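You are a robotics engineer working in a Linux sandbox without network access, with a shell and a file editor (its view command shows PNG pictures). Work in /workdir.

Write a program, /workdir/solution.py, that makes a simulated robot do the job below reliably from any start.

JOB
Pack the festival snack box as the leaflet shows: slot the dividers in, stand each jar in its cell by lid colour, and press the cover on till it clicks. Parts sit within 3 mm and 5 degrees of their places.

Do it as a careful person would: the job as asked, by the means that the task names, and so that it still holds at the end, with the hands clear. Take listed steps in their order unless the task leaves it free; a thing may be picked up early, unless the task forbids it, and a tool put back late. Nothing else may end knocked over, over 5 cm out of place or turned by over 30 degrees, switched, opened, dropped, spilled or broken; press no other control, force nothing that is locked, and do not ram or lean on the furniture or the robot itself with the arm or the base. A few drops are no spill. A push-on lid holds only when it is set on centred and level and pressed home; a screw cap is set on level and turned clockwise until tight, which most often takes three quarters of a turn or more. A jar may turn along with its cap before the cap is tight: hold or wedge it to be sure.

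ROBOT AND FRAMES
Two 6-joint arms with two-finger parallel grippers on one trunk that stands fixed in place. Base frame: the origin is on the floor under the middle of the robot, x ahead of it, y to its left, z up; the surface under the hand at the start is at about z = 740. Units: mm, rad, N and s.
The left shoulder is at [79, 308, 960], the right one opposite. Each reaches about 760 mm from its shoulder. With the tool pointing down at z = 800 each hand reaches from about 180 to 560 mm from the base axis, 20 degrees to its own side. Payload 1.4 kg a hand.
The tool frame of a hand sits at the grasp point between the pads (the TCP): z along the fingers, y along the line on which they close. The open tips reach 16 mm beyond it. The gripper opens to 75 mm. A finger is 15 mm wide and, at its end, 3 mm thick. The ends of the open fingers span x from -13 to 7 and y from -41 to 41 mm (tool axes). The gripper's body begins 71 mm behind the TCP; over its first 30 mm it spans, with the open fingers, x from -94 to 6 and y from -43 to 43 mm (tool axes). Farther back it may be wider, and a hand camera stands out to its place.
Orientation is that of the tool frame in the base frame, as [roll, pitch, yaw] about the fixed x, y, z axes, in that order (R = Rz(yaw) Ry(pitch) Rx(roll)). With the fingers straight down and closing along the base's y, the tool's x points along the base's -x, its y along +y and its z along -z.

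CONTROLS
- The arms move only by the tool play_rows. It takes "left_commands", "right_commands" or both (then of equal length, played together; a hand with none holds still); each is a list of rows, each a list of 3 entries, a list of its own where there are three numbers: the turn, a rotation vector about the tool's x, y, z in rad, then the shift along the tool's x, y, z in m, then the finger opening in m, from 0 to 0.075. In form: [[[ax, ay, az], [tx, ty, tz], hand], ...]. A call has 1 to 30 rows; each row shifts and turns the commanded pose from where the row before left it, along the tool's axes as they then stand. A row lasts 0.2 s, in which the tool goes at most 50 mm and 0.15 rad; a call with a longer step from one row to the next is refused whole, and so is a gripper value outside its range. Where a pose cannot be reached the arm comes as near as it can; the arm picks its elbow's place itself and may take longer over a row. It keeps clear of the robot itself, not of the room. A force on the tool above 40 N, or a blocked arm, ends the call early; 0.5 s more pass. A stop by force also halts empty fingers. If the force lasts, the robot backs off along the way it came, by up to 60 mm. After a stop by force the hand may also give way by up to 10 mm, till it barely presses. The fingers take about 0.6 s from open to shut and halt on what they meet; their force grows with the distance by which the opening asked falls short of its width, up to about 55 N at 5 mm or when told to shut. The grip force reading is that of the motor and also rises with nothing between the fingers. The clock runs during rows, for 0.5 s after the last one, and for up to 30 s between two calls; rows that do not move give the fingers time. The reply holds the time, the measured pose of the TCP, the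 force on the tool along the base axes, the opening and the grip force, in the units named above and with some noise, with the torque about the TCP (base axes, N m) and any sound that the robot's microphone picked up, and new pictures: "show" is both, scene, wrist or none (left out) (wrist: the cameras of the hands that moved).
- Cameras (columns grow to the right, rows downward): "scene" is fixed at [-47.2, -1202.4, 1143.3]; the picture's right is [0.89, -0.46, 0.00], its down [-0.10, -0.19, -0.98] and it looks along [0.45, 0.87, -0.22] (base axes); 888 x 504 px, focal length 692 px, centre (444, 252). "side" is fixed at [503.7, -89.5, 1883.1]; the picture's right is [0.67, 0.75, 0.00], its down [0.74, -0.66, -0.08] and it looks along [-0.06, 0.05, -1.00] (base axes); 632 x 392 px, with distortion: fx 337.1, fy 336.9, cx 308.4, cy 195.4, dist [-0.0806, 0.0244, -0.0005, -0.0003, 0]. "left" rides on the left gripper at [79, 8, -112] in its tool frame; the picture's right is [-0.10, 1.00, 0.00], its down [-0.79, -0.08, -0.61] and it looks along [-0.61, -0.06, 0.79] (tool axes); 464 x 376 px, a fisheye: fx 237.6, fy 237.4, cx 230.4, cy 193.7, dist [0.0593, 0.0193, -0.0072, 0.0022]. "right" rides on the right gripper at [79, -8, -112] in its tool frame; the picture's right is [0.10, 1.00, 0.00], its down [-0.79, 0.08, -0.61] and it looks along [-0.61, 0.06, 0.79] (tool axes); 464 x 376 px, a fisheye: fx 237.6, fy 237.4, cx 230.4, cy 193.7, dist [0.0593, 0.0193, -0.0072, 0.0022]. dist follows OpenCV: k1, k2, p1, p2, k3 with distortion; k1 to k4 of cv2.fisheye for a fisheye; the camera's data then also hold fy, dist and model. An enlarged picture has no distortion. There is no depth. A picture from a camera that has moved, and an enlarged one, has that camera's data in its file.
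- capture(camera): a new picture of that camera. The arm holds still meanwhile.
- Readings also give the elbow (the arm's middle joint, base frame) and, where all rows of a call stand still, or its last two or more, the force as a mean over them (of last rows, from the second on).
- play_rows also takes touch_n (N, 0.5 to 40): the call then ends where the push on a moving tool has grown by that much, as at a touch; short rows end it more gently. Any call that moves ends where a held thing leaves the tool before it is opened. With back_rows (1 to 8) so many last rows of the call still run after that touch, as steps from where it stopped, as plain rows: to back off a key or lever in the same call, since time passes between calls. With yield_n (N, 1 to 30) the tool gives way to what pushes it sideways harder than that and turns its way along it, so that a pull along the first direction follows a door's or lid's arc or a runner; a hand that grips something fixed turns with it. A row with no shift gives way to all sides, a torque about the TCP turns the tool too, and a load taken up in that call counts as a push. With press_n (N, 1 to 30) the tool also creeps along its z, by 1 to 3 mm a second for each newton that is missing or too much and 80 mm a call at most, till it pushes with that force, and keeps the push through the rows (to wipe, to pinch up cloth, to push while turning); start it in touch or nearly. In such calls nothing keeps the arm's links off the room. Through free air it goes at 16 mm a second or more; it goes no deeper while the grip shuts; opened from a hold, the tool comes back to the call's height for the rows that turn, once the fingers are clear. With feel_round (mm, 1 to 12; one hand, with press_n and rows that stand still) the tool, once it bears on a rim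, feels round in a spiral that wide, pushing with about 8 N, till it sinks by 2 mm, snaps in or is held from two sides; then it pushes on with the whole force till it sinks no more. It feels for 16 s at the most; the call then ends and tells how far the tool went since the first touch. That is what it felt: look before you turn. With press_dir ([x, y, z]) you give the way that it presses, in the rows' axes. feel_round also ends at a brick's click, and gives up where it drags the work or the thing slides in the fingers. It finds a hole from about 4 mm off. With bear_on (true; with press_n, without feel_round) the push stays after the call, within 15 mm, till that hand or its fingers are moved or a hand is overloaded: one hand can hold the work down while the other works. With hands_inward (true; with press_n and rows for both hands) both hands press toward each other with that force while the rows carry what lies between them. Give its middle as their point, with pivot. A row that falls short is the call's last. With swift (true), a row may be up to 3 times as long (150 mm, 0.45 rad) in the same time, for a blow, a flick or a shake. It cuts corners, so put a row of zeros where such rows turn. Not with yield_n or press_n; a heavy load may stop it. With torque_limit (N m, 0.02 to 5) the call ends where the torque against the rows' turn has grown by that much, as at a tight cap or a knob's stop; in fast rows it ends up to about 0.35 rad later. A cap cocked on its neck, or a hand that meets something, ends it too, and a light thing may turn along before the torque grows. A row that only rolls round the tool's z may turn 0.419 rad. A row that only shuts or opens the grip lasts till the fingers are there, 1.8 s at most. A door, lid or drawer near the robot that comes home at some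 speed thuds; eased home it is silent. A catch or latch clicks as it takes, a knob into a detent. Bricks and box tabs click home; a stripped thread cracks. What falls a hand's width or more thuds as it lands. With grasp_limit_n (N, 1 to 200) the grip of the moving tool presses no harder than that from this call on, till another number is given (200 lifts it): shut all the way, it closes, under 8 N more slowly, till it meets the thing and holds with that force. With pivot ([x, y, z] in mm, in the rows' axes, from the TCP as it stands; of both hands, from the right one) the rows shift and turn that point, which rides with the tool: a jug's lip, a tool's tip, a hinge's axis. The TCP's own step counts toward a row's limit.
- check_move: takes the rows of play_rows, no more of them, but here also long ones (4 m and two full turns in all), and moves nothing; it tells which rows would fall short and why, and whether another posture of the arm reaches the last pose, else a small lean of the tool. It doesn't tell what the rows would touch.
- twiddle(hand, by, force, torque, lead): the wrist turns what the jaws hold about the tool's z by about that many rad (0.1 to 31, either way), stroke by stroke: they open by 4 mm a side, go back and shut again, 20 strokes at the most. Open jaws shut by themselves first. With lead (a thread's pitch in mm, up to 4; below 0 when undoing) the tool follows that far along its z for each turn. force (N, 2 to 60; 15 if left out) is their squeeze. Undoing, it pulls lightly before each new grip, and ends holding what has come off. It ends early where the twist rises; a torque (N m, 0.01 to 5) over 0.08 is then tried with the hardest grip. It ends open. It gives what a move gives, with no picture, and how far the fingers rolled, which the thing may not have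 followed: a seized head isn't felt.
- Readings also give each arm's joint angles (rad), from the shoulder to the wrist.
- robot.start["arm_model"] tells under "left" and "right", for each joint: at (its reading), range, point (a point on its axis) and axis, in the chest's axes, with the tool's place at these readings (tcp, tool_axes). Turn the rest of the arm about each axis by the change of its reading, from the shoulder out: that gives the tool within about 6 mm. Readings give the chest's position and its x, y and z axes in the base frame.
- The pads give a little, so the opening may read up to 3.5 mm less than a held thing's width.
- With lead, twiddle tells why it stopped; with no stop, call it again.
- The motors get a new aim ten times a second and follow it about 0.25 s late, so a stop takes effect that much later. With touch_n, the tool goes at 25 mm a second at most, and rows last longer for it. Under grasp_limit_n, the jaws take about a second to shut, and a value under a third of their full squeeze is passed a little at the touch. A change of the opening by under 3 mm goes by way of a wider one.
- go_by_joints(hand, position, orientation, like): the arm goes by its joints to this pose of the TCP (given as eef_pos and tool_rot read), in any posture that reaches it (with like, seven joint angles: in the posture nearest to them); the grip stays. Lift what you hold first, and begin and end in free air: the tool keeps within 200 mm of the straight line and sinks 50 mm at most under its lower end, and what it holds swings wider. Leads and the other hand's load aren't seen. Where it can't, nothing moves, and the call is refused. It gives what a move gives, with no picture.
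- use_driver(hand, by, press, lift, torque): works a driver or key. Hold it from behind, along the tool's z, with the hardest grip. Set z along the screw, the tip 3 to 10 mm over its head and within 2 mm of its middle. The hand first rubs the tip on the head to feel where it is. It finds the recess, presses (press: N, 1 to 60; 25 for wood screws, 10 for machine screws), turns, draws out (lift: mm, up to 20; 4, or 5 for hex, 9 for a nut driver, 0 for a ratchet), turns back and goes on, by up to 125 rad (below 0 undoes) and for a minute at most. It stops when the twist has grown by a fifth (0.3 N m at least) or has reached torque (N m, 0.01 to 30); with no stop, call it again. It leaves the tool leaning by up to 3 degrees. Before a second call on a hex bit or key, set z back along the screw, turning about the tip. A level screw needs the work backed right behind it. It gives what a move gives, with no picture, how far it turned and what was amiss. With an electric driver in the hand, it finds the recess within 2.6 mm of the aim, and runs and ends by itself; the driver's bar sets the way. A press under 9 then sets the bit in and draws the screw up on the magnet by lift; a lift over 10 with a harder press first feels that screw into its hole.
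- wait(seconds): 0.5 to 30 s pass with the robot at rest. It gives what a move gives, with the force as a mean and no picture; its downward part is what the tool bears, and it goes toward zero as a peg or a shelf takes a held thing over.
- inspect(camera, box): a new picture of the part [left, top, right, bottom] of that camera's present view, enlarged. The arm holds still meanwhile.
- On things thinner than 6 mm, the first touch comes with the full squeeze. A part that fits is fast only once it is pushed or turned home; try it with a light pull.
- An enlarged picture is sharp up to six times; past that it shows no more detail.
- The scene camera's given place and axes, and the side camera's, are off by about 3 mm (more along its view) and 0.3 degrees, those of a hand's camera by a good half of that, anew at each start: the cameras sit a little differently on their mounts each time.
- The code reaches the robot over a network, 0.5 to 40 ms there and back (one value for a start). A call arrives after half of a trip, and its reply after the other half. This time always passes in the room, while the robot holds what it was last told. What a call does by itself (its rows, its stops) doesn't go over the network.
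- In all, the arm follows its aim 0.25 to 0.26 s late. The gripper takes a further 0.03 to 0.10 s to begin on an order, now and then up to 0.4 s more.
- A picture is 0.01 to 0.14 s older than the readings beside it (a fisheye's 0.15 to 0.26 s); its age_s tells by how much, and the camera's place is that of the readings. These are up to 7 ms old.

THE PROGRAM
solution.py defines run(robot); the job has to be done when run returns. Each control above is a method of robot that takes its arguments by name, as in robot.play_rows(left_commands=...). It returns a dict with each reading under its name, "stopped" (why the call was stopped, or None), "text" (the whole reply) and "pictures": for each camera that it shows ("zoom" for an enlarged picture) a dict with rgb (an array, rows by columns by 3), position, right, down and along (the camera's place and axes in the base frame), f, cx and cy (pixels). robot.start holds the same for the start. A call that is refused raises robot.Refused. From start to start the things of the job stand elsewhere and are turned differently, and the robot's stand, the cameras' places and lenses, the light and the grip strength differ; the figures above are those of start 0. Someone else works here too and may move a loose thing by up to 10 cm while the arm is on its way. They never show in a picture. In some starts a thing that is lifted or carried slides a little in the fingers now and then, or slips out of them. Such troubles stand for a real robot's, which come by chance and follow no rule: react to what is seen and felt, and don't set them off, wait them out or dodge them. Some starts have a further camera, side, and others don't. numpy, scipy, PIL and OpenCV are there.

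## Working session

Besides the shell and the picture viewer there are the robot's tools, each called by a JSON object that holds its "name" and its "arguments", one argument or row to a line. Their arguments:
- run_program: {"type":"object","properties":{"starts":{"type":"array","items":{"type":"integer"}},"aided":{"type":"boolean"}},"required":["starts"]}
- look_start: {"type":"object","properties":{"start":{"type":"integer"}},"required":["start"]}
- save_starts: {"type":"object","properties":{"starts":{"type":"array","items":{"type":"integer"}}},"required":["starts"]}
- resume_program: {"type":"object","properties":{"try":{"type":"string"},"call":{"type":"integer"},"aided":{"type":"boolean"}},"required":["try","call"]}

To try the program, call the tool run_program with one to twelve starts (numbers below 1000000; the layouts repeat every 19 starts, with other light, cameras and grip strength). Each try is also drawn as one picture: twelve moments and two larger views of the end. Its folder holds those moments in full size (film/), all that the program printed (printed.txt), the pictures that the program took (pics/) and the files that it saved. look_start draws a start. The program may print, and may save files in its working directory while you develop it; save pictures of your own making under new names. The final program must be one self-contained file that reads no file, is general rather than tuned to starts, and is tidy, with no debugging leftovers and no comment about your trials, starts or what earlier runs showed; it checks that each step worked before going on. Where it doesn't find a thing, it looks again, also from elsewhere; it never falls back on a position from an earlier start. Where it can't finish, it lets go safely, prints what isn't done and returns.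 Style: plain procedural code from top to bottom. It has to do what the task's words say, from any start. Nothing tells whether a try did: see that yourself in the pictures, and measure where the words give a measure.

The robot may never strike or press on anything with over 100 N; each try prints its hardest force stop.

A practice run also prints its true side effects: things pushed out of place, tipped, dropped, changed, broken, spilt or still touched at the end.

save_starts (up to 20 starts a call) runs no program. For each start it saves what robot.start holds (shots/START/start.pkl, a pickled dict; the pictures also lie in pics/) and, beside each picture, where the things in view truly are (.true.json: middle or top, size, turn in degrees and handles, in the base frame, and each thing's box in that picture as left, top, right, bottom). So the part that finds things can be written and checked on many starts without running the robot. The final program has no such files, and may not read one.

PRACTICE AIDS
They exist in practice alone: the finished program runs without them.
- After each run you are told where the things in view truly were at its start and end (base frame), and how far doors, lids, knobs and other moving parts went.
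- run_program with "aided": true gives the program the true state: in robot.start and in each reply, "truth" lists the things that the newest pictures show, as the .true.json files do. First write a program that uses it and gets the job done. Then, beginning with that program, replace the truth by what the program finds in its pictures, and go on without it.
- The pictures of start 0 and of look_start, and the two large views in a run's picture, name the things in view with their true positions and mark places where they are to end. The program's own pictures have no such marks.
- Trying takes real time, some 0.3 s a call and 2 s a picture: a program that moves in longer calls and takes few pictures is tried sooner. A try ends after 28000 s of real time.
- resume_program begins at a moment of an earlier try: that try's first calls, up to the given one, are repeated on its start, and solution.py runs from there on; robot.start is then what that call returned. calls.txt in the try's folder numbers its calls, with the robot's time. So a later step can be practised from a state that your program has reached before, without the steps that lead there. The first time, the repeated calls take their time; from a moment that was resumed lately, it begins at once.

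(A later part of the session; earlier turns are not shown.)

```bash
cd /workdir && sed -n 900,1330p solution.py
```

```text
def watch(w, hand, point):
    """Brings the other hand's camera to where it sees this hand's work from the side. False if there is no such place."""
    helper, held = OTHER[hand], w['arm'][hand]['holds']
    busy = [(hand, piece) for piece in hand_shape(75)] + ([(held, BLOCK[w['kind'][held]])] if held else [])
    things = obstacles(w) + [swollen(piece, 45)['planes'] @ inv(pose(w, name)) for name, piece in busy]
    for distance in (380, 430, 480, 540):
        goal = view_pose(w, helper, point, distance, 0, 0.65, things)
        if goal is not None:
            w['arm'][helper]['gap'] = 75.0
            if length((pose(w, helper) - goal)[:3, 3]) > 20:
                travel(w, helper, goal)
            return True
    return False


# ---------------------------------------------------------------- finding the parts

VIEWS = ((0, 0), (0.7, 0.3), (-0.7, 0.3))      # turn and tilt of the hand
ROUND_THE_BOX = [(x, y, 0) for x, y in ((-90, -230), (-90, -370), (70, -350), (70, -210), (-160, 1), (-140, 270), (0, 270),
                                        (0, 0), (-60, 430), (0, -500))]
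GRID = 2.0
GRID_X, GRID_Y = np.arange(150, 870, GRID), np.arange(-700, 800, GRID)
# Seen from above, each kind is a patch: its height, its half sizes, and the step in which its turn is tried.
PATCH = dict(box=(15, 84, 113, 0.1), cover=(2, 92, 122, 0.035), long=(28, 115, 1.5, 0.025), short=(16, 86, 5, 0.06),
             **{'flat long': (14, 109, 7, 0.04), 'flat short': (14, 84, 11, 0.06)},
             **dict.fromkeys(COLOURS, (49, 21, 21, np.pi)), knob=(60, 14, 14, np.pi))

# What it takes to believe in a part: the uncertainty of its patch, the share and count of marks on edges, the distance.
PROOF = dict(dict.fromkeys(COLOURS, ([3, 3, 0, 0, 0, 0], 0.8, 24, 450)),
             box=([15, 15, 0, 0, 0, 0.08], 0.5, 150, 800), cover=([4, 4, 0, 0, 0, 0.03], 0.45, 150, 480),
             long=([2, 2, 0, 0, 0, 0.02], 0.6, 65, 450), short=([6, 4, 0, 0, 0, 0.04], 0.6, 60, 450))
FALLEN_PROOF = dict(dict.fromkeys(COLOURS, (0.68, 30)), cover=(0.47, 220), long=(0.73, 120), short=(0.62, 90))


def evidence(pic, kind):
    """How much each pixel looks like a part of this kind."""
    rgb = cv2.GaussianBlur(pic['rgb'], (0, 0), 0.8)
    tints = tint(rgb)
    if kind == 'flat long':
        uneven = cv2.morphologyEx(np.log(rgb.min(2) + 8), cv2.MORPH_GRADIENT, np.ones((5, 5)))
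        return (1 - np.tanh(np.maximum(uneven - 0.03, 0) / 0.1)) * likeness(tints, PAINT_NUMBER['bright'])
    if kind in ('long', 'cover'):
        level = np.log(rgb.min(2) + 8) if kind == 'long' else np.ascontiguousarray(tints[..., 1])
        ridge = np.tanh(cv2.morphologyEx(level, cv2.MORPH_TOPHAT, np.ones((11, 11))) / 0.2)
        return ridge * likeness(tints, PAINT_NUMBER['bright' if kind == 'long' else 'gold'])
    paint = PAINT_NUMBER[kind if kind in COLOURS else 'gold' if kind in ('box', 'knob') else 'orange']
    return likeness(tints, paint) * np.clip(tints @ USUAL[paint] / (USUAL[paint] @ USUAL[paint]) / 0.6, 0, 1)


def stencil(kind, yaw):
    """Weights that reward evidence on the kind's patch and punish it just around."""
    _, half_x, half_y, step = PATCH[kind]
    size = int(np.hypot(half_x, half_y) / GRID) + 6
    x, y = np.mgrid[-size:size + 1, -size:size + 1] * GRID
    beyond = np.maximum(np.abs(x * np.cos(yaw) + y * np.sin(yaw)) - half_x, np.abs(y * np.cos(yaw) - x * np.sin(yaw)) - half_y)
    if step == np.pi:
        beyond = np.hypot(x, y) - half_x
    if kind == 'cover':
        beyond = np.abs(beyond) - 2.5
    on, around = beyond < 0.5, (beyond > 4) & (beyond < 10)
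    return (on / on.sum() - 0.8 * around / around.sum()).astype(np.float32)


def candidates(pics, kind, height):
    """Where the pictures may show this kind's patch at this height: the match and the patch's pose, the best first."""
    _, half_x, half_y, step = PATCH[kind]
    ground = np.stack(np.meshgrid(GRID_X, GRID_Y, [BOARD + height], indexing='ij'), -1)[:, :, 0]
    pixels = [(pic, project(pic, apply(inv(pic['eye']), ground))) for pic in pics]
    chart = np.mean([sample(evidence(pic, kind).astype(np.float32), uv) * in_picture(pic, uv) for pic, uv in pixels], 0)
    best, best_yaw = np.full(chart.shape, -1.0), np.zeros(chart.shape)
    for yaw in np.arange(-np.pi / 2, np.pi / 2, step):
        match = cv2.filter2D(chart, -1, stencil(kind, yaw), borderType=cv2.BORDER_CONSTANT)
        best_yaw[match > best] = yaw
        best = np.maximum(best, match)
    found = []
    while best.max() > 0.2 / len(pics) and len(found) < 8:
        at = np.unravel_index(best.argmax(), best.shape)
        found.append((best[at], shift(*ground[at], best_yaw[at])))
        near = np.abs(apply(inv(found[-1][1]), ground))
        best[(near[..., 0] < 1.5 * half_x) & (near[..., 1] < half_y + 12)] = -1
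    return found


def by_notches(pic, T):
    """Shifts a long divider onto the three notches in its top edge. None if they are not there."""
    x, y = np.arange(-135, 136), np.arange(-7, 7.5, 0.5)
    strip = np.stack(np.meshgrid(x, y, [DIVIDER_HEIGHT]), -1)[:, :, 0]
    uv = project(pic, apply(inv(pic['eye']) @ T, strip))
    level = cv2.blur(np.log(sample(pic['rgb'], uv).min(2) + 8), (3, 3))
    depth = cv2.dilate(np.minimum(np.roll(level, 7, 1), np.roll(level, -7, 1)) - level, np.ones((7, 1)))
    weakest = np.min([np.roll(depth, k * int(PITCH), 1) for k in (-1, 0, 1)], 0) * (np.abs(x) < 25)
    row, column = np.unravel_index(cv2.blur(weakest, (1, 7)).argmax(), weakest.shape)
    return T @ shift(x[column], y[row]) if weakest[row, column] > 0.08 and in_picture(pic, uv).all() else None


def over_box(w, point):
    return np.all(np.abs(apply(inv(pose(w, 'box')), point)[:2]) < BOX[:2])


def overlaps(w, kind, T):
    """Whether a part at T would stand in a known one."""
    shares = np.arange(0, 0.95 if kind in HALF_LENGTH else 0.65, 0.1)
    core = apply(T, np.vstack([FEET[kind] * share + [0, 0, 10] for share in shares]))
    return any(clearance(core, [BLOCK[other]['planes'] @ inv(pose(w, name))]) < 5 for name, other in w['kind'].items())


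def missing(w, kind=None):
    return [name for name in w['wanted'] if name not in w['kind'] and kind in (None, w['wanted'][name])]


def discover(w, pic):
    """Looks in a picture for missing parts that stand on the board. It takes more views to find a lost divider or cover."""
    for kind, (sigma, share, count, farthest) in PROOF.items():
        names = [name for name in missing(w, kind) if kind in COLOURS or name not in w['lost_at']]
        for _, patch in candidates([pic], kind, PATCH[kind][0]) if names else ():
            T = laid_down(w, kind, patch)
            T = by_notches(pic, T) if kind == 'long' else T
            if T is None or not names or overlaps(w, kind, T) or length((T - pic['eye'])[:3, 3]) > farthest:
                continue
            set_state(w, names[0], T, sigma)
            w['kind'][names[0]] = kind
            if measure(w, pic, names[0], share, count):
                names.pop(0)
            else:
                del w['kind'][names[0]]


def in_area(w, point, margin):
    return np.all(w['area'] @ [*point[:2], 1] < margin)


def likely_spots(w, pics, patch, heights, taken):
    """The few best matches for a patch at these heights that lie apart, near the kit and outside the space taken."""
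    spots, kept = [spot for height in heights for spot in candidates(pics, patch, height)], []
    for _, T in sorted(spots, key=lambda spot: -spot[0]):
        if (in_area(w, T[:3, 3], 90 if patch in COLOURS else 25)
                and all(length((inv(T) @ other)[:3, 3] / [PATCH[patch][1] + 10, PATCH[patch][2] + 10, 30]) > 1 for other in kept)):
            kept.append(T)
    return [T for T in kept if clearance(T[None, :3, 3], taken) > 4][:4]


def cover_guesses(pics):
    """Poses in which the cover may lie: about each spot that may be its knob, the attitude that puts most of its rim on gold."""
    knob, tilts = shift(z=PATCH['knob'][0]), np.linspace(-0.55, 0.55, 21)
    ends = apply(inv(knob), FEET['cover'][[0, 1, 3, 2, 0]])
    rim = np.vstack([np.linspace(a, b, 10, endpoint=False) for a, b in itertools.pairwise(ends)])
    turns = Rotation.from_euler('zxy', corners(np.arange(0, np.pi, 0.05), tilts, tilts)).as_matrix()
    charts = [np.sqrt(cv2.GaussianBlur(evidence(pic, 'cover').astype(np.float32), (0, 0), 4)) for pic in pics]
    found = []
    for _, spot in (spot for height in range(54, 125, 6) for spot in candidates(pics, 'knob', height)[:2]):
        points = rim @ turns.transpose(0, 2, 1) + spot[:3, 3]
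        match = sum(sample(chart, project(pic, apply(inv(pic['eye']), points))).sum(1) for pic, chart in zip(pics, charts))
        found.append((match.max(), frame(turns[match.argmax()], spot[:3, 3]) @ inv(knob)))
    return [(T, adjoint(knob) * [3, 3, 4, 0.04, 0.04, 0.03]) for _, T in sorted(found, key=lambda guess: -guess[0])[:5]]


def fallen_guesses(w, pics, kind, fellows):
    """Poses in which a jar or a divider may lie, each with its uncertainty."""
    if kind in COLOURS:
        turns = [shift(yaw=yaw) @ rolled(roll) for roll in (0.7, np.pi / 2) for yaw in np.arange(0, 6.2, 1 / roll)]
        ways, sigma = {kind: [np.eye(4)] + turns}, [5, 5, 5, 0.17, 0.17, 0.17]
    else:
        rolls = {kind: (0, -0.5, 0.5), 'flat ' + kind: (-1.7, -1.2, 1.2, 1.7)}
        ways, sigma = {patch: map(rolled, angles) for patch, angles in rolls.items()}, [7, 3, 4, 0.15, 0.08, 0.03]
    taken = [BLOCK[kind]['planes'] @ inv(T) for T in fellows]
    for patch, turns in ways.items():
        heights = range(19 if patch in ('long', *COLOURS) else 1, 90, 9)
        for T, turn in itertools.product(likely_spots(w, pics, patch, heights, taken), turns):
            own = turn @ shift(z=-PATCH[patch][0])
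            yield T @ own, adjoint(inv(own)) * sigma


def body_texture(pic, T):
    """How uneven the picture is where the snacks of a jar at T would be."""
    uv = project(pic, apply(inv(pic['eye']) @ T, corners((-8, 0, 8), (-8, 0, 8), range(8, 24, 2))))
    return np.std(np.log(sample(pic['rgb'], uv[None]).sum(2) + 24))


def lowest(kind, T):
    return apply(T, BLOCK[kind]['points'])[:, 2].min()


def laid_down(w, kind, T):
    """The pose with the part's lowest face laid on the board or on the floor of the box."""
    block = BLOCK[kind]
    normals, middle = block['planes'][:, :3] @ T[:3, :3].T, apply(T, block['middle'])
    T = frame(Rotation.align_vectors([0, 0, -1], normals[normals[:, 2].argmin()])[0].as_matrix(), middle) @ shift(*-middle) @ T
    return shift(z=BOARD + FLOOR * ('box' in w['kind'] and over_box(w, middle)) - lowest(kind, T)) @ T


def can_lie(w, kind, T):
    """No part lies in a jar, below the board, or behind the box, where the leaflet shows pictures of them."""
    middle = apply(T, BLOCK[kind]['middle'])
    x, y, _ = apply(inv(pose(w, 'box')), middle)
    jars = [BLOCK[other]['planes'] @ inv(pose(w, name)) for name, other in w['kind'].items() if other in COLOURS]
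    return clearance(middle[None], jars) > 0 and lowest(kind, T) > BOARD - 5 and (x < BOX[0] + 15 or y < -BOX[1])


def discover_fallen(w, pics, name):
    """Looks in several views of one spot for a part in any attitude and at any height. Its known fellows are masked."""
    kind, best = w['wanted'][name], (0, None)
    fellows = [pose(w, other) for other in w['kind'] if w['kind'][other] == kind]
    mask = [dict(swollen(BLOCK[kind], 2), paint=PAINT_NUMBER['hand'])]
    scenes = [(pic, pic['scene'] + [(inv(pic['eye']) @ T, mask) for T in fellows]) for pic in pics]
    for T, spread in cover_guesses(pics) if kind == 'cover' else fallen_guesses(w, pics, kind, fellows):
        for scale in (1, 0.4):
            found = fit([(pic, inv(pic['eye']) @ T, scene) for pic, scene in scenes], shape_of(kind, T), scale * spread)
            T, share, count = T @ twist(scale * spread @ found['z']), share_of(found, kind, True), found['good'].sum()
            if share < 0.3:
                break
        merit = share * count ** 0.2
        if kind in COLOURS:
            merit *= 1 + 0.3 * np.tanh(np.median([body_texture(pic, T) for pic in pics]) / 0.1)
        if np.all(np.array([merit, share, count]) > [best[0], *FALLEN_PROOF[kind]]) and can_lie(w, kind, T):
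            best = merit, T
    if best[0]:
        laid = laid_down(w, kind, best[1])
        if max(misfit(laid, best[1], BLOCK[kind]['points'])) < 4.5:
            set_resting(w, name, laid, [2, 2, 0, 0, 0, 0.02])
        else:
            set_resting(w, name, best[1], [2, 2, 2, 0.05, 0.02, 0.02])
        w['kind'][name] = kind


def nearer_hand(point):
    return min(HANDS, key=lambda hand: length(point - SHOULDER[hand]))


def search(w, points, kind=None, distance=330.0, views=VIEWS[:1]):
    """Looks at these points until no part of this kind is missing."""
    for (turn, tilt), point in itertools.product(views, points):
        if missing(w, kind):
            view(w, nearer_hand(point), point, distance, turn, tilt)
    return not missing(w, kind)


def find_box(w):
    """Finds the box and calibrates both arms on it. From then on its place counts as exact, and all else is told from it."""
    w['wanted'] = {'box': 'box'}
    if not search(w, [np.array([x, y, BOARD]) for x in (520, 380, 640) for y in (80, -120, 280, -320)], 'box', 450, VIEWS):
        return False
    for hand in HANDS:
        for distance, turn, tilt in ((330, 0, 0.1), (230, 0.7 * SIDE[hand], 0), (230, -0.6 * SIDE[hand], 0)):
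            view(w, hand, pose(w, 'box')[:3, 3], distance, turn, tilt)
    H = locate(w, 'box')[1]
    correct(w, H, np.linalg.cholesky(H @ w['P'] @ H.T + 1e-10 * np.eye(6)), np.zeros(6), 1e6 * np.eye(6))
    return True


def find_parts(w, kind):
    """Looks from three sides for the missing parts of a kind: where they were lost from sight, then all round the box."""
    points = [w['lost_at'][name] for name in missing(w, kind) if name in w['lost_at']]
    clues = points or [pose(w, name)[:3, 3] for name in w['kind'] if w['kind'][name] == kind] or [pose(w, 'box')[:3, 3]]
    for point in points + sorted(apply(pose(w, 'box'), ROUND_THE_BOX), key=lambda point: length(point - clues, 1).min()):
        pics = [pic for way in VIEWS if missing(w, kind) and (pic := view(w, nearer_hand(point), point, 290, *way))]
        for name in missing(w, kind) if len(pics) > 1 else ():
            discover_fallen(w, pics, name)


def note_fixtures(w):
    """Notes the cleats round the box, the racks in which the dividers stand, and the area that the kit takes up."""
    blocks = [('box', piece) for piece in SHAPES['box'] if piece['paint'] == PAINT_NUMBER['hand']]
    blocks += [(name, solid(corners((-6, 6), (-7.5, 7.5), (0, 6)) + [share * HALF_LENGTH[kind], 0, 0], 'board', False))
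               for name, kind in w['kind'].items() if kind in HALF_LENGTH for share in (-0.4, 0.4)]
    w['fixtures'] += [piece['planes'] @ inv(pose(w, name)) for name, piece in blocks]
    w['area'] = ConvexHull(np.vstack([apply(pose(w, name), FEET[kind])[:, :2] for name, kind in w['kind'].items()])).equations


# ---------------------------------------------------------------- reading the leaflet

def panel_outlines(w, pic):
    """The corners of each dark four-sided patch behind the box: top left, top right, bottom right, bottom left."""
    camera = inv(pose(w, 'box')) @ pic['eye']
    whiteness = cv2.GaussianBlur(pic['rgb'].min(2), (0, 0), 0.8)
    for level in np.geomspace(45, 200, 12):
        mask = cv2.morphologyEx((whiteness < level).astype(np.uint8), cv2.MORPH_OPEN, np.ones((3, 3)))
        for contour in cv2.findContours(mask, cv2.RETR_LIST, cv2.CHAIN_APPROX_SIMPLE)[0]:
            hull = cv2.convexHull(contour)
            quad = cv2.approxPolyDP(hull, 0.025 * cv2.arcLength(hull, True), True)[:, 0].astype(np.float32)
            if len(quad) == 4 and cv2.contourArea(contour) > max(1200, 0.85 * cv2.contourArea(hull)):
                rays = np.c_[(quad - pic['centre']) / pic['f'], np.ones(4)] @ camera[:3, :3].T
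                if np.all(rays[:, 0] > 0.05):
                    left, up = (rays[:, 1:] / rays[:, :1]).T
                    by_height = np.argsort(-up)
                    yield quad[sorted(by_height[:2], key=lambda i: -left[i]) + sorted(by_height[2:], key=lambda i: left[i])]


def read_panel(pic, quad):
    """The lid colours in the leaflet's view from above, far row first and from the left. None for any other patch."""
    frame_corners = np.float32([(1, 1), (1, -1), (-1, -1), (-1, 1)]) * np.float32(BOX[:2])
    warp = cv2.getPerspectiveTransform(frame_corners, quad)
    crossings = corners((PITCH / 2, -PITCH / 2), (PITCH, 0, -PITCH), (0,))[:, :2]
    patch = corners((-1, 0, 1), (-1, 0, 1), (0,))[:, :2]
    spots = np.vstack([CELLS[:, None] + 8 * patch, crossings[:, None] + 4 * patch, 1.15 * frame_corners[:, None] + patch])
    tints = tint(sample(cv2.GaussianBlur(pic['rgb'], (0, 0), 0.8), cv2.perspectiveTransform(spots, warp)))
    hues = USUAL[[PAINT_NUMBER[colour] for colour in COLOURS]]
    votes = np.argmax((tints[:-4] - np.median(tints[-4:], (0, 1))) @ hues.T / length(hues, 1), 2)
    lids, between = votes[:len(CELLS)], votes[len(CELLS):]
    if np.all(lids == lids[:, :1]) and np.mean(between == COLOURS.index('yellow')) > 0.9 and len(set(lids[:, 0])) > 2:
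        return [COLOURS[vote] for vote in lids[:, 0]]
    return None


def read_leaflet(w):
    """Looks along the leaflet behind the box until its view from above can be read."""
    for y, tilt, hand in itertools.product((0, 150, -150, 300), (0.45, 0.7), HANDS[::-1]):
        pic = view(w, hand, apply(pose(w, 'box'), [BOX[0] + 60, y, 40]), 300, 0.4 * SIDE[hand], tilt)
        for quad in panel_outlines(w, pic) if pic else ():
            colours = read_panel(pic, quad)
            if colours:
                return colours
    return None


# ---------------------------------------------------------------- choosing grasps

def grip(axes, point, closing, width, gap, cost):
    """A way to hold a part. closing marks the part's axes that the pads may close along; gap is the opening before."""
    return dict(tool=frame(axes, point - axes @ PAD), closing=np.array(closing), width=width, gap=gap, cost=cost, leans=0)


def divider_grips(on_top, across):
    """By the top edge at these places along it, or across the width if the divider lies flat."""
    grips = [dict(grip(tool_axes(0, tilt), [x, 0, z], [0, 1, 0], 3, 20, 2 * tilt ** 2 + (x / 60) ** 2 + (x > 0) + extra), leans=leans)
             for z, leans, extra in ((20.5, 0.3, 0), (10, 0.8, 3)) for tilt in np.arange(0, 0.75, 0.1) for x in on_top]
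    return grips + [grip(rot([np.pi / 2, 0, 0]) @ tool_axes(heading, tilt), [side * x, 0, DIVIDER_HEIGHT / 2], [0, 0, 1],
                         DIVIDER_HEIGHT, 41, 10 * tilt ** 2 + (x / 50) ** 2)
                    for heading in (0, np.pi) for tilt in (-0.3, 0, 0.3, 0.6) for x in across for side in (-1, 1)]


def jar_grips():
    """By the lid, or by the body if the jar lies on its side."""
    return ([grip(tool_axes(0, tilt), [0, 0, 44.5], [1, 1, 0], 44, 53, 2 * tilt ** 2 + (tilt < 0))
             for tilt in np.r_[-15, -12, -9:10, 9.5, 10, 10.5, 12, 15, 18] / 10]
            + [grip(tool_axes(0, tilt), [0, 0, z], [1, 1, 0], 41, 52, 8) for tilt in (-1.5, -1.2, 1.5, 1.8, 2.1) for z in (12, 26)])


GRIPS = dict.fromkeys(COLOURS, jar_grips())
GRIPS.update(long=divider_grips((-20, -42, -74, 20), (20, 74, 92, 106)), short=divider_grips((0, -52), (12, 52, 66, 78)),
             cover=[grip(tool_axes(heading, tilt), [0, 0, 58], [1, 1, 0], 30, 55, 2 * tilt ** 2)
                    for heading in np.arange(12) * np.pi / 12 for tilt in np.arange(0, 0.75, 0.1)])


def grasp_at(w, hand, tool, gap, things, flat):
    """The cost of a pose of the open hand. For a flat part the fingertips may go aside a little, or rest on what it lies on."""
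    on_its_side = tool[2, 2] > -0.35 or flat and abs(tool[2, 1]) > 0.5
    cost = np.inf if on_its_side else strain(w, hand, tool)
    if cost == np.inf:
        return dict(cost=cost)
    points = apply(tool, hand_points(w, hand, gap))
    sunk, options = BOARD - points[:, 2].min(), []
    for aside, lift, enough in ((0, 0, 7), (-3.5, 0, 4), (3.5, 0, 4), (0, 6.5, 0))[:4 if flat else 1]:
        step = aside * tool[:3, 1] + [0, 0, max(sunk, lift)]
        options.append((min(clearance(points + step, things), enough), step, max(sunk, lift) > 0))
    room, step, rests = max(options, key=lambda option: option[0])
    if room < -1 or sunk > (14 if flat else -3):
        return dict(cost=np.inf)
    cost = max(cost, strain(w, hand, backed(tool, 38))) + ((7 - room) / 3) ** 2 + 5 * tool[2, 1] ** 2
    return dict(cost=cost, tool=shift(*step) @ tool, gap=gap, rests=rests)


def lean_cost(lean):
    return min(50 * abs(lean), 7 + 10 * abs(lean))


def levelled(T):
    """A divider that lies aslant, turned some way toward the level. Fingers set for that reach past both its edges."""
    turn = np.clip(np.arctan(T[2, 2] / (T[2, 1] + 1e-9)), -0.25, 0.25)
    return T @ shift(z=DIVIDER_HEIGHT / 2) @ rolled(turn) @ shift(z=-DIVIDER_HEIGHT / 2)


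def grasps(w, name, T, leans=()):
    """For each hand and grip, the easiest grasp of the part at T. By its top edge a divider may be held leaning."""
    kind, things, found = w['kind'][name], obstacles(w, name), {}
    if not over_box(w, T[:3, 3]):
        things.append(BLOCK['box']['planes'] @ inv(pose(w, 'box')))
    turns = [shift(yaw=turn) for turn in np.linspace(0, 2 * np.pi, 24 if kind in COLOURS else 2, endpoint=False)]
    for hand, (number, way) in itertools.product(HANDS, enumerate(GRIPS[kind])):
        best = dict(cost=np.inf)
        for lean in [0] + [side * lean for lean in leans for side in (-1, 1) if lean < way['leans']]:
            cost = way['cost'] + lean_cost(lean)
            gap, leaning = way['gap'] + 65 * max(abs(lean) - 0.15, 0), levelled(T) if way['closing'][2] else T @ rolled(lean)
            for turn in turns if cost < best['cost'] else ():
                grasp = grasp_at(w, hand, leaning @ turn @ way['tool'], gap, things, way['closing'][2])
                if cost + grasp['cost'] < best['cost']:
                    found[hand, number] = best = dict(grasp, cost=cost + grasp['cost'], lean=abs(lean))
    return found


def free_spots(w, name):
    """Spots on the board among the parts' first places with room for a jar, those between the arms first."""
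    box = pose(w, 'box')
    things = obstacles(w, name) + [BLOCK['box']['planes'] @ inv(box)]
    points = apply(box, corners(range(-200, 100, 20), range(-400, 400, 20), (0,)))
    spots = []
    for point in sorted(points, key=lambda point: max(length(point - SHOULDER[hand]) for hand in HANDS)):
        if (in_area(w, point, -JAR[0]) and clearance(point[None], things) > 2 * JAR[0]
                and all(length(point - spot) > 70 for spot in spots)):
            spots.append(point)
    return [shift(*spot) for spot in spots[:12]]


def ledges(w, name):
    """Poses of a divider that lies flat across a near corner of the box or the cover, its top edge outward."""
    found = []
    for support, kind in w['kind'].items():
        if kind in ('box', 'cover'):
            T, top = pose(w, support), BLOCK[kind]['points'][:, 2].max()
            for corner, (skew, along) in itertools.product(FEET[kind], ((0, 0), (-0.35, 0), (0.35, 0), (-0.35, -20), (0.35, 20))):
                outward = np.arctan2(*np.sign(corner[1::-1])) + skew
                ledge = T @ shift(*corner[:2], top + 1.5, outward + np.pi / 2) @ shift(along, 40) @ rolled(np.pi / 2)
                above = apply(ledge, corners(np.linspace(-1.1, 1.1, 25) * HALF_LENGTH[w['kind'][name]], (0,), (-10, 14, 38)))
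                if apply(T, corner)[0] < T[0, 3] and clearance(above, obstacles(w, name)) > 0:
                    found.append(ledge)
    return found


def stopovers(w, name):
    """Where a part can be left to be gripped anew: the places for the last stop, and those for a stop before that."""
    if w['kind'][name] in HALF_LENGTH:
        spots = ledges(w, name)
        yield spots
        yield spots + [T @ shift(z=DIVIDER_HEIGHT) @ rolled(np.pi) for T in spots]
    elif w['kind'][name] in COLOURS:
        spots = free_spots(w, name)
        yield spots
        yield spots + [T @ shift(z=JAR[0], yaw=turn) @ rolled(np.pi / 2) @ shift(z=-JAR[1] / 2)
                       for T in spots[::2] for turn in np.arange(4) * np.pi / 2]
```

```bash
cd /workdir && sed -n 1330,1751p solution.py
```

```text
def best_transfer(w, name, source, puts):
    """The easiest way to take the part at source with a hand and a grip that can also put it down."""
    takes = grasps(w, name, source, (0.2, 0.4, 0.6, 0.75) if source[2, 2] < 0.99 else ())
    plans = [dict(cost=take['cost'] + puts[hand, number]['cost'], name=name, hand=hand, grip=GRIPS[w['kind'][name]][number],
                  take=take, put=puts[hand, number]) for (hand, number), take in takes.items() if (hand, number) in puts]
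    return min(plans, key=lambda plan: plan['cost'], default=None)


def plan_transfer(w, names, place):
    """The next transfer on the way of one of these parts to a place in the box: straight there, else to a stopover."""
    def puts_at(name, T, onward=0.0):
        found = grasps(w, name, T, () if onward else np.arange(1, 6) * 0.03)
        return {key: dict(put, cost=put['cost'] + onward, place=inv(pose(w, 'box')) @ T, last=not onward)
                for key, put in found.items()}

    puts = {name: puts_at(name, pose(w, 'box') @ place) for name in names}
    plans = [plan for name in names if (plan := best_transfer(w, name, pose(w, name), puts[name]))]
    if plans:
        return min(plans, key=lambda plan: plan['cost'])
    for name in names:
        for stops in stopovers(w, name):
            ways = [way for T in stops if (onward := best_transfer(w, name, T, puts[name]))
                    for way in puts_at(name, T, onward['cost']).items()]
            puts[name] = dict(sorted(ways, key=lambda way: -way[1]['cost']))
            if plan := best_transfer(w, name, pose(w, name), puts[name]):
                return plan
    return None


def slides(w, name):
    """The pushes that move a fallen divider along a free lane, the shortest first."""
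    end, things = HALF_LENGTH[w['kind'][name]], obstacles(w, name)
    for distance, turn in itertools.product((45, 65, 100, 140), (0, np.pi)):
        T = pose(w, name) @ shift(yaw=turn)
        lane = apply(T, corners(end + np.arange(4, distance + 8, 2), (0,), (5, 14, 23)))
        if clearance(lane, things) < -1.5 or not in_area(w, lane[-1], 25):
            continue
        for heading, hand in itertools.product((0, 0.5, -0.5, 1, -1, np.pi), HANDS):
            first, last = (frame(tool_axes(yaw_of(T) + heading), [*apply(T, [x, 0, 12])[:2], BOARD + 12])
                           for x in (-end - 16, -end - 3 + distance))
            if all(grasp_at(w, hand, tool, 0, things, True)['cost'] < 9 for tool in (first, last)):
                yield dict(name=name, hand=hand, first=first, last=last, way=distance * T[:2, 0], after=T @ shift(distance - 5))
                break


def plan_slide(w, names, place):
    """A push that brings a fallen divider out of a nook, if possible to where the fingers are known to get round it."""
    plans = [plan for name in names for plan in slides(w, name)]
    for plan in plans:
        if plan_transfer(dict(w, value={**w['value'], plan['name']: plan['after']}), [plan['name']], place):
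            return plan
    return plans[0] if plans else None


# ---------------------------------------------------------------- taking and putting

def attach(w, name, hand):
    """From now on the part rides with the tool; the pads have centred it and set it straight between them."""
    arm, kind = w['arm'][hand], w['kind'][name]
    T, H = relate(w, hand, name)
    held = np.where(arm['grip']['closing'], apply(arm['grip']['tool'], PAD), apply(inv(T), PAD))
    swing = Rotation.align_vectors([0, 1, 0], T[:3, :3] @ (T[1, :3] * arm['grip']['closing']))[0]
    R = swing.as_matrix() @ T[:3, :3]
    T = frame(R, apply(T, held) * [1, 0, 1] - R @ held)
    A = adjoint(inv(T) @ shift(*PAD))
    turn = 0.012 if kind in HALF_LENGTH else 0.02
    sigma = np.hypot([0.7, 0.3, 0.7, turn, turn, turn], swing.magnitude() * np.array([5, 0, 6, 0, 0.15, 0]))
    set_state(w, name, T, sigma, hand, A @ np.diag([1, 0, 1, 0, 1, 0]) @ np.linalg.inv(A) @ H)
    arm.update(holds=name, weight=WEIGHT[kind])


def take(w, plan):
    """Picks a part up. False if things are not where the grasp was planned for, or the part is not in the fingers."""
    name, hand, grasp = plan['name'], plan['hand'], plan['take']
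    arm, known = w['arm'][hand], {other: pose(w, other) for other in w['kind']}
    on_part, pads = inv(known[name]) @ grasp['tool'], PAD + corners((-20, 20), (0,), (0,))
    park(w, OTHER[hand])
    arm.update(gap=75.0, grip=plan['grip'])
    travel(w, hand, backed(grasp['tool'], 55))
    if name not in look(w, hand)['seen'] or any(has_moved(w, other, T) for other, T in known.items()):
        return False
    arm['gap'] = grasp['gap']
    move(w, hand, pose(w, name) @ on_part)
    settle(w, hand, pose(w, name) @ on_part, pads, 2.0)
    look(w, hand)
    if not has_moved(w, name, known[name]):
        settle(w, hand, pose(w, name) @ on_part, pads, 2.0)
        if grasp['rests']:
            push(w, hand, [3, 6, 8])
        set_gap(w, hand, 0.0)
        if max(arm['grip']['width'] - 5, 0.9) < arm['width'] < arm['grip']['width'] + 3:
            attach(w, name, hand)
            return True
        set_gap(w, hand, grasp['gap'])
    move(w, hand, backed(pose(w, hand), 55))
    return False


def has_moved(w, name, T):
    return name not in w['kind'] or length((pose(w, name) - T)[:3, 3]) > 12


def let_go(w, hand, place, sigma):
    """Opens the fingers and rises; the part is then expected at this place. sigma is along the part, across it and up."""
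    arm = w['arm'][hand]
    set_resting(w, arm['holds'], pose(w, 'box') @ place, sigma)
    arm.update(holds=None, weight=0.0)
    set_gap(w, hand, arm['grip']['gap'])
    move(w, hand, backed(pose(w, hand), 55))


def turned_for(w, hand, place, tool):
    """The place for the held part, turned by the part's symmetry so that the tool gets the planned heading."""
    name = w['arm'][hand]['holds']
    turn = yaw_of(inv(pose(w, 'box') @ place) @ tool @ w['value'][name])
    return place @ shift(yaw=turn if w['kind'][name] in COLOURS else np.pi * np.round(turn / np.pi))


def tool_for(w, hand, place, height=0.0):
    return shift(z=height) @ pose(w, 'box') @ place @ inv(w['value'][w['arm'][hand]['holds']])


def look_with_both(w, hand, name, watched):
    """Whether the hand's own camera or that of the watching hand finds the part."""
    seen = look(w, hand)['seen']
    if watched and name in w['kind']:
        seen |= look(w, OTHER[hand], pose(w, name)[:3, 3], 85)['seen']
    return name in seen and name in w['kind']


def line_up(w, hand, place, height, within, watched=False):
    """Holds the part at this height above its place, until the pictures show it there."""
    name = w['arm'][hand]['holds']
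    feet = FEET[w['kind'][name]]
    for _ in range(4):
        look_with_both(w, hand, name, watched)
        sideways, up = misfit(place_of(w, name), shift(z=height) @ place, feet)
        if sideways < within + 0.4 and up < 4:
            return True
        settle(w, hand, tool_for(w, hand, place, height), apply(w['value'][name], feet), within)
    return False


def push(w, hand, forces):
    """Bears lightly down through the pads, a row for each force. Each joint is led by its share."""
    q = w['arm'][hand]['q']
    return play(w, hand, [q - force * jacobian(hand, q, PAD)[2] / STIFFNESS for force in forces])


def ease_in(w, hand, goal):
    """Lowers the held part lightly onto its opening; a fading wiggle then finds the way in."""
    path = leg(w, hand, pose(w, hand), goal, 5)
    follow(w, hand, path + path[-1:] * 16, np.r_[np.zeros(len(path)), np.linspace(5, 1.5, 16)])


def off_by(w, name, place):
    """How far a part is beside or above its place: a jar by the ends of its axis, other parts by their worst corner."""
    T = inv(place) @ place_of(w, name)
    points = corners((0,), (0,), (0, JAR[1])) if w['kind'][name] in COLOURS else FEET[w['kind'][name]]
    miss = apply(T @ shift(yaw=np.pi * np.round(yaw_of(T) / np.pi)), points) - points
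    return max(length(miss[:, :2], 1).max(), miss[:, 2].max()) if T[2, 2] > 0.99 else np.inf


def is_in_place(w, hand, name, place, within, watched=False):
    """Whether the pictures show the part in its place. In doubt the hand also looks from other sides."""
    seen = look_with_both(w, hand, name, watched)
    for turn in (0.6, -0.6):
        if name in w['kind'] and not (seen and off_by(w, name, place) < within):
            pic = view(w, hand, apply(pose(w, name), [0, 0, 30]), 220, turn)
            seen = seen or pic and name in pic['seen']
    return seen and name in w['kind'] and off_by(w, name, place) < within


def set_down(w, hand, place, within):
    name = w['arm'][hand]['holds']
    park(w, OTHER[hand])
    travel(w, hand, tool_for(w, hand, place, 45))
    line_up(w, hand, place, 45, 4.0)
    move(w, hand, tool_for(w, hand, place, 3.5), 8)
    line_up(w, hand, place, 3.5, within)
    let_go(w, hand, shift(*(place_of(w, name) - place)[:2, 3]) @ place, [2, 2, 0, 0, 0, 0.02])


def put_jar(w, plan, place):
    set_down(w, plan['hand'], place, 0.9)
    return is_in_place(w, plan['hand'], plan['name'], place, 1.6)


def easiest_lean(w, hand, place):
    return min(np.arange(-5, 6) * 0.03, key=lambda lean: lean_cost(lean) + strain(w, hand, tool_for(w, hand, place @ rolled(lean), 42)))


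def put_divider(w, plan, place):
    """Slots a divider in. Where the hand can only hold it leaning, it is let go halfway in and slides home."""
    name, hand = plan['name'], plan['hand']
    travel(w, hand, tool_for(w, hand, place @ rolled(easiest_lean(w, hand, place)), 44))
    watched = watch(w, hand, apply(pose(w, 'box') @ place, [0, 0, 30]))
    for attempt in range(7):
        lean = easiest_lean(w, hand, place)
        held = place @ rolled(lean)
        loosen(w, name, 0.6 * np.array(SLIDE))
        if line_up(w, hand, held, 42, 1.2 + 0.2 * attempt, watched):
            ease_in(w, hand, tool_for(w, hand, held, 18))
            sideways, height = misfit(place_of(w, name), held, FEET[w['kind'][name]])
            if sideways < 4.5 and height < 24:
                break
            move(w, hand, tool_for(w, hand, held, 42), 8)
    else:
        return False
    if not lean:
        move(w, hand, tool_for(w, hand, place, -2), 5, wiggle=1.5)
        push(w, hand, [2, 4, 6, 6, 3, 0])
    let_go(w, hand, place, [0.4, 0.3, 3 if lean else 1, 0.01, 0.01, 0.002])
    return is_in_place(w, hand, name, place, 2.0, watched)


def press(w, hand, force, **options):
    down = -forward(hand, w['arm'][hand]['q'])[2, :3]
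    rows = {hand + '_commands': [[[0, 0, 0], [0, 0, 0], 0.0]] * 15}
    note_reply(w, hand, w['robot'].play_rows(**rows, press_n=force, press_dir=down.tolist(), **options))


def press_home(w, hand):
    """Presses on the held cover, harder and harder until it clicks, and eases off again."""
    for force in (10, 17, 22, 27):
        if force < 20 or 'snap' not in w['heard']:
            press(w, hand, force, bear_on=True)
    press(w, hand, 2)
    reset_commands(w)
    return 'snap' in w['heard']


def put_cover(w, plan, place):
    """Hooks the cover over one corner of the box, draws it against the walls, lays it level and presses it home."""
    name, hand = plan['name'], plan['hand']
    corner = np.array([-1, -SIDE[hand], 0])
    slope = corner * 3.0 / COVER
    tipped = shift(z=BOX[2]) @ frame(rot([-slope[1], slope[0], 0]), 0) @ shift(yaw=yaw_of(place))
    travel(w, hand, tool_for(w, hand, tipped, 40))
    watched = watch(w, hand, apply(pose(w, 'box'), [0, 0, 40]))
    loosen(w, name, [2, 0, 2, 0.02, 0.03, 0.02])
    line_up(w, hand, tipped, 40, 3.0, watched)
    for _ in range(5):
        line_up(w, hand, shift(*2 * corner) @ tipped, 12, 1.2, watched)
        w['heard'] = ''
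        move(w, hand, tool_for(w, hand, shift(*2 * corner) @ tipped, -2), 3)
        move(w, hand, tool_for(w, hand, shift(*-5 * corner) @ tipped, -4), 1.5, wiggle=2.0)
        ease_in(w, hand, tool_for(w, hand, shift(*-2 * corner) @ place, -5))
        look_with_both(w, hand, name, watched)
        if (off_by(w, name, place) < 7.5 or 'snap' in w['heard']) and press_home(w, hand):
            let_go(w, hand, place, [0.7, 0.7, 1.5, 0.01, 0.01, 0.005])
            return is_in_place(w, hand, name, place, 3.0, watched)
        move(w, hand, tool_for(w, hand, tipped, 12), 8)
        loosen(w, name, [2, 0, 2, 0.02, 0.03, 0.02])
    return False


def transfer(w, plan):
    """Takes a part and puts it where the plan says. True once it is in its last place."""
    name, hand = plan['name'], plan['hand']
    kind, source = w['kind'][name], place_of(w, name)
    if not take(w, plan):
        w['fumbled'].append(name)
        if name in w['kind']:
            loosen(w, name, own_sigma(source, [2, 2, 0, 0, 0, 0.01]))
            if w['fumbled'].count(name) % 2 == 0:
                forget(w, name)
        return False
    w['taken_from'].setdefault(name, source)
    place = turned_for(w, hand, plan['put']['place'], plan['put']['tool'])
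    if not plan['put']['last']:
        set_down(w, hand, place, 2.5)
        return False
    done = (put_jar if kind in COLOURS else put_cover if kind == 'cover' else put_divider)(w, plan, place)
    if w['arm'][hand]['holds']:
        set_down(w, hand, source, 1.0)
    return done


def slide(w, plan):
    """Pushes a fallen divider along by its end, with the shut fingers on the board."""
    hand, first, last = plan['hand'], plan['first'], plan['last']
    park(w, OTHER[hand])
    w['arm'][hand]['gap'] = 2.0
    travel(w, hand, backed(first, 55))
    move(w, hand, first, 8)
    move(w, hand, last, 5)
    move(w, hand, backed(shift(*-8 * plan['way'] / length(plan['way'])) @ last, 55))
    forget(w, plan['name'], plan['way'])


# ---------------------------------------------------------------- the job

def loose(w, kind):
    """Looks for the missing parts of a kind, and gives those of that kind that are known and not yet packed."""
    find_parts(w, kind)
    return [name for name in w['kind'] if w['kind'][name] == kind and name not in w['packed']]


def is_fallen_cover(w, name):
    return w['kind'][name] == 'cover' and name in w['taken_from'] and place_of(w, name)[2, 3] > 8


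def box_has_moved(w):
    return w['box_missed'] >= 3


def pack(w, step):
    """Brings a part to its place in the box, and tries again until the pictures show it there."""
    for _ in range(12):
        names = loose(w, step['kind'])
        if box_has_moved(w) or any(is_fallen_cover(w, name) for name in names):
            return
        on_box = [name for name in names if over_box(w, pose(w, name)[:3, 3])]
        if on_box:
            names = [min(on_box, key=lambda name: length((place_of(w, name) - step['place'])[:2, 3]))]
        if plan := plan_transfer(w, names, step['place']):
            with contextlib.suppress(Slipped):
                if transfer(w, plan):
                    w['packed'][plan['name']] = step
                    return
        elif step['kind'] in HALF_LENGTH and (plan := plan_slide(w, names, step['place'])):
            slide(w, plan)
        else:
            for name in names:
                forget(w, name)
            return


def clear_box(w):
    """Lays a cover that has fallen onto the box back on the board, as it may have shifted jars. True once it lies there."""
    for _ in range(6):
        names = loose(w, 'cover')
        if not names or not is_fallen_cover(w, names[0]):
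            return bool(names)
        if plan := plan_transfer(w, names, w['taken_from'][names[0]]):
            with contextlib.suppress(Slipped):
                transfer(w, dict(plan, put=dict(plan['put'], last=False)))
        else:
            forget(w, names[0])
    return False


def undone(w, steps):
    return [step for step in steps if not any(step is done for done in w['packed'].values())]


def pack_in_order(w, steps):
    """Does these steps in turn. One that fails comes again after those of its kind right behind it. False if it fails again."""
    for _, group in itertools.groupby(steps, key=lambda step: step['kind']):
        group = list(group)
        for _ in range(2):
            for step in undone(w, group):
                pack(w, step)
        if undone(w, group):
            return False
    return True


def check_jars(w):
    """Measures the packed jars afresh. One that has been nudged out of place no longer counts as packed."""
    jars = [name for name, step in w['packed'].items() if step['kind'] in COLOURS]
    for name in jars:
        loosen(w, name, [2, 2, 0, 0, 0, 0])
    seen = set()
    for turn, y in itertools.product((0, 0.6, -0.6), (-PITCH, PITCH)):
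        if not turn or any(name not in seen or off_by(w, name, w['packed'][name]['place']) > 2.0 for name in jars):
            point = apply(pose(w, 'box'), [0, y, JAR[1]])
            pic = view(w, nearer_hand(point), point, 230, turn)
            seen |= pic['seen'] if pic else set()
    for name in jars:
        if name not in seen or off_by(w, name, w['packed'][name]['place']) > 2.0:
            del w['packed'][name]


def fill_and_close(w, filling, closing):
    """The box is closed only when all that belongs in it has just been seen in its place."""
    for _ in range(5):
        if not pack_in_order(w, filling):
            return
        check_jars(w)
        if not undone(w, filling) and (pack_in_order(w, closing) or not clear_box(w)):
            return


def steps_of(colours):
    """The leaflet's steps in their order, each with its place in the box."""
    steps = [(f'{which} long divider', 'long', shift(x, 0, FLOOR, np.pi / 2))
             for which, x in (('far', PITCH / 2), ('near', -PITCH / 2))]
    steps += [(f'{which} short divider', 'short', shift(0, y, FLOOR))
              for which, y in (('right', -PITCH), ('middle', 0), ('left', PITCH))]
    steps += [(f'{colour} jar in cell {number + 1}', colour, shift(*CELLS[number], FLOOR))
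              for number, colour in enumerate(colours)]
    steps += [('cover', 'cover', shift(z=COVER_SEAT))]
    return [dict(words=words, kind=kind, place=place) for words, kind, place in steps]


def pack_box(w):
    """Does the job as far as it can, and gives what is not done."""
    if not find_box(w):
        return ['everything, as the box was not found']
    colours = read_leaflet(w)
    if colours is None:
        return ['everything, as the leaflet could not be read']
    steps = steps_of(colours)
    w['wanted'].update({f"{step['kind']} {number}": step['kind'] for number, step in enumerate(steps)})
    search(w, apply(pose(w, 'box'), ROUND_THE_BOX))
    for kind in dict.fromkeys(step['kind'] for step in steps):
        find_parts(w, kind)
    note_fixtures(w)
    fill_and_close(w, steps[:-1], steps[-1:])
    not_done = [step['words'] for step in undone(w, steps)]
    return not_done + ['the box is out of its place'] * box_has_moved(w)


def run(robot):
    w = new_world(robot)
    not_done = pack_box(w)
    for hand in HANDS:
        park(w, hand)
    print('Not done: ' + '; '.join(not_done) + '.' if not_done else 'The box is packed and its cover has clicked.')
```

```bash
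cd /workdir && cp solution.py my/solution_run043.py
```

```text
(no output)
```

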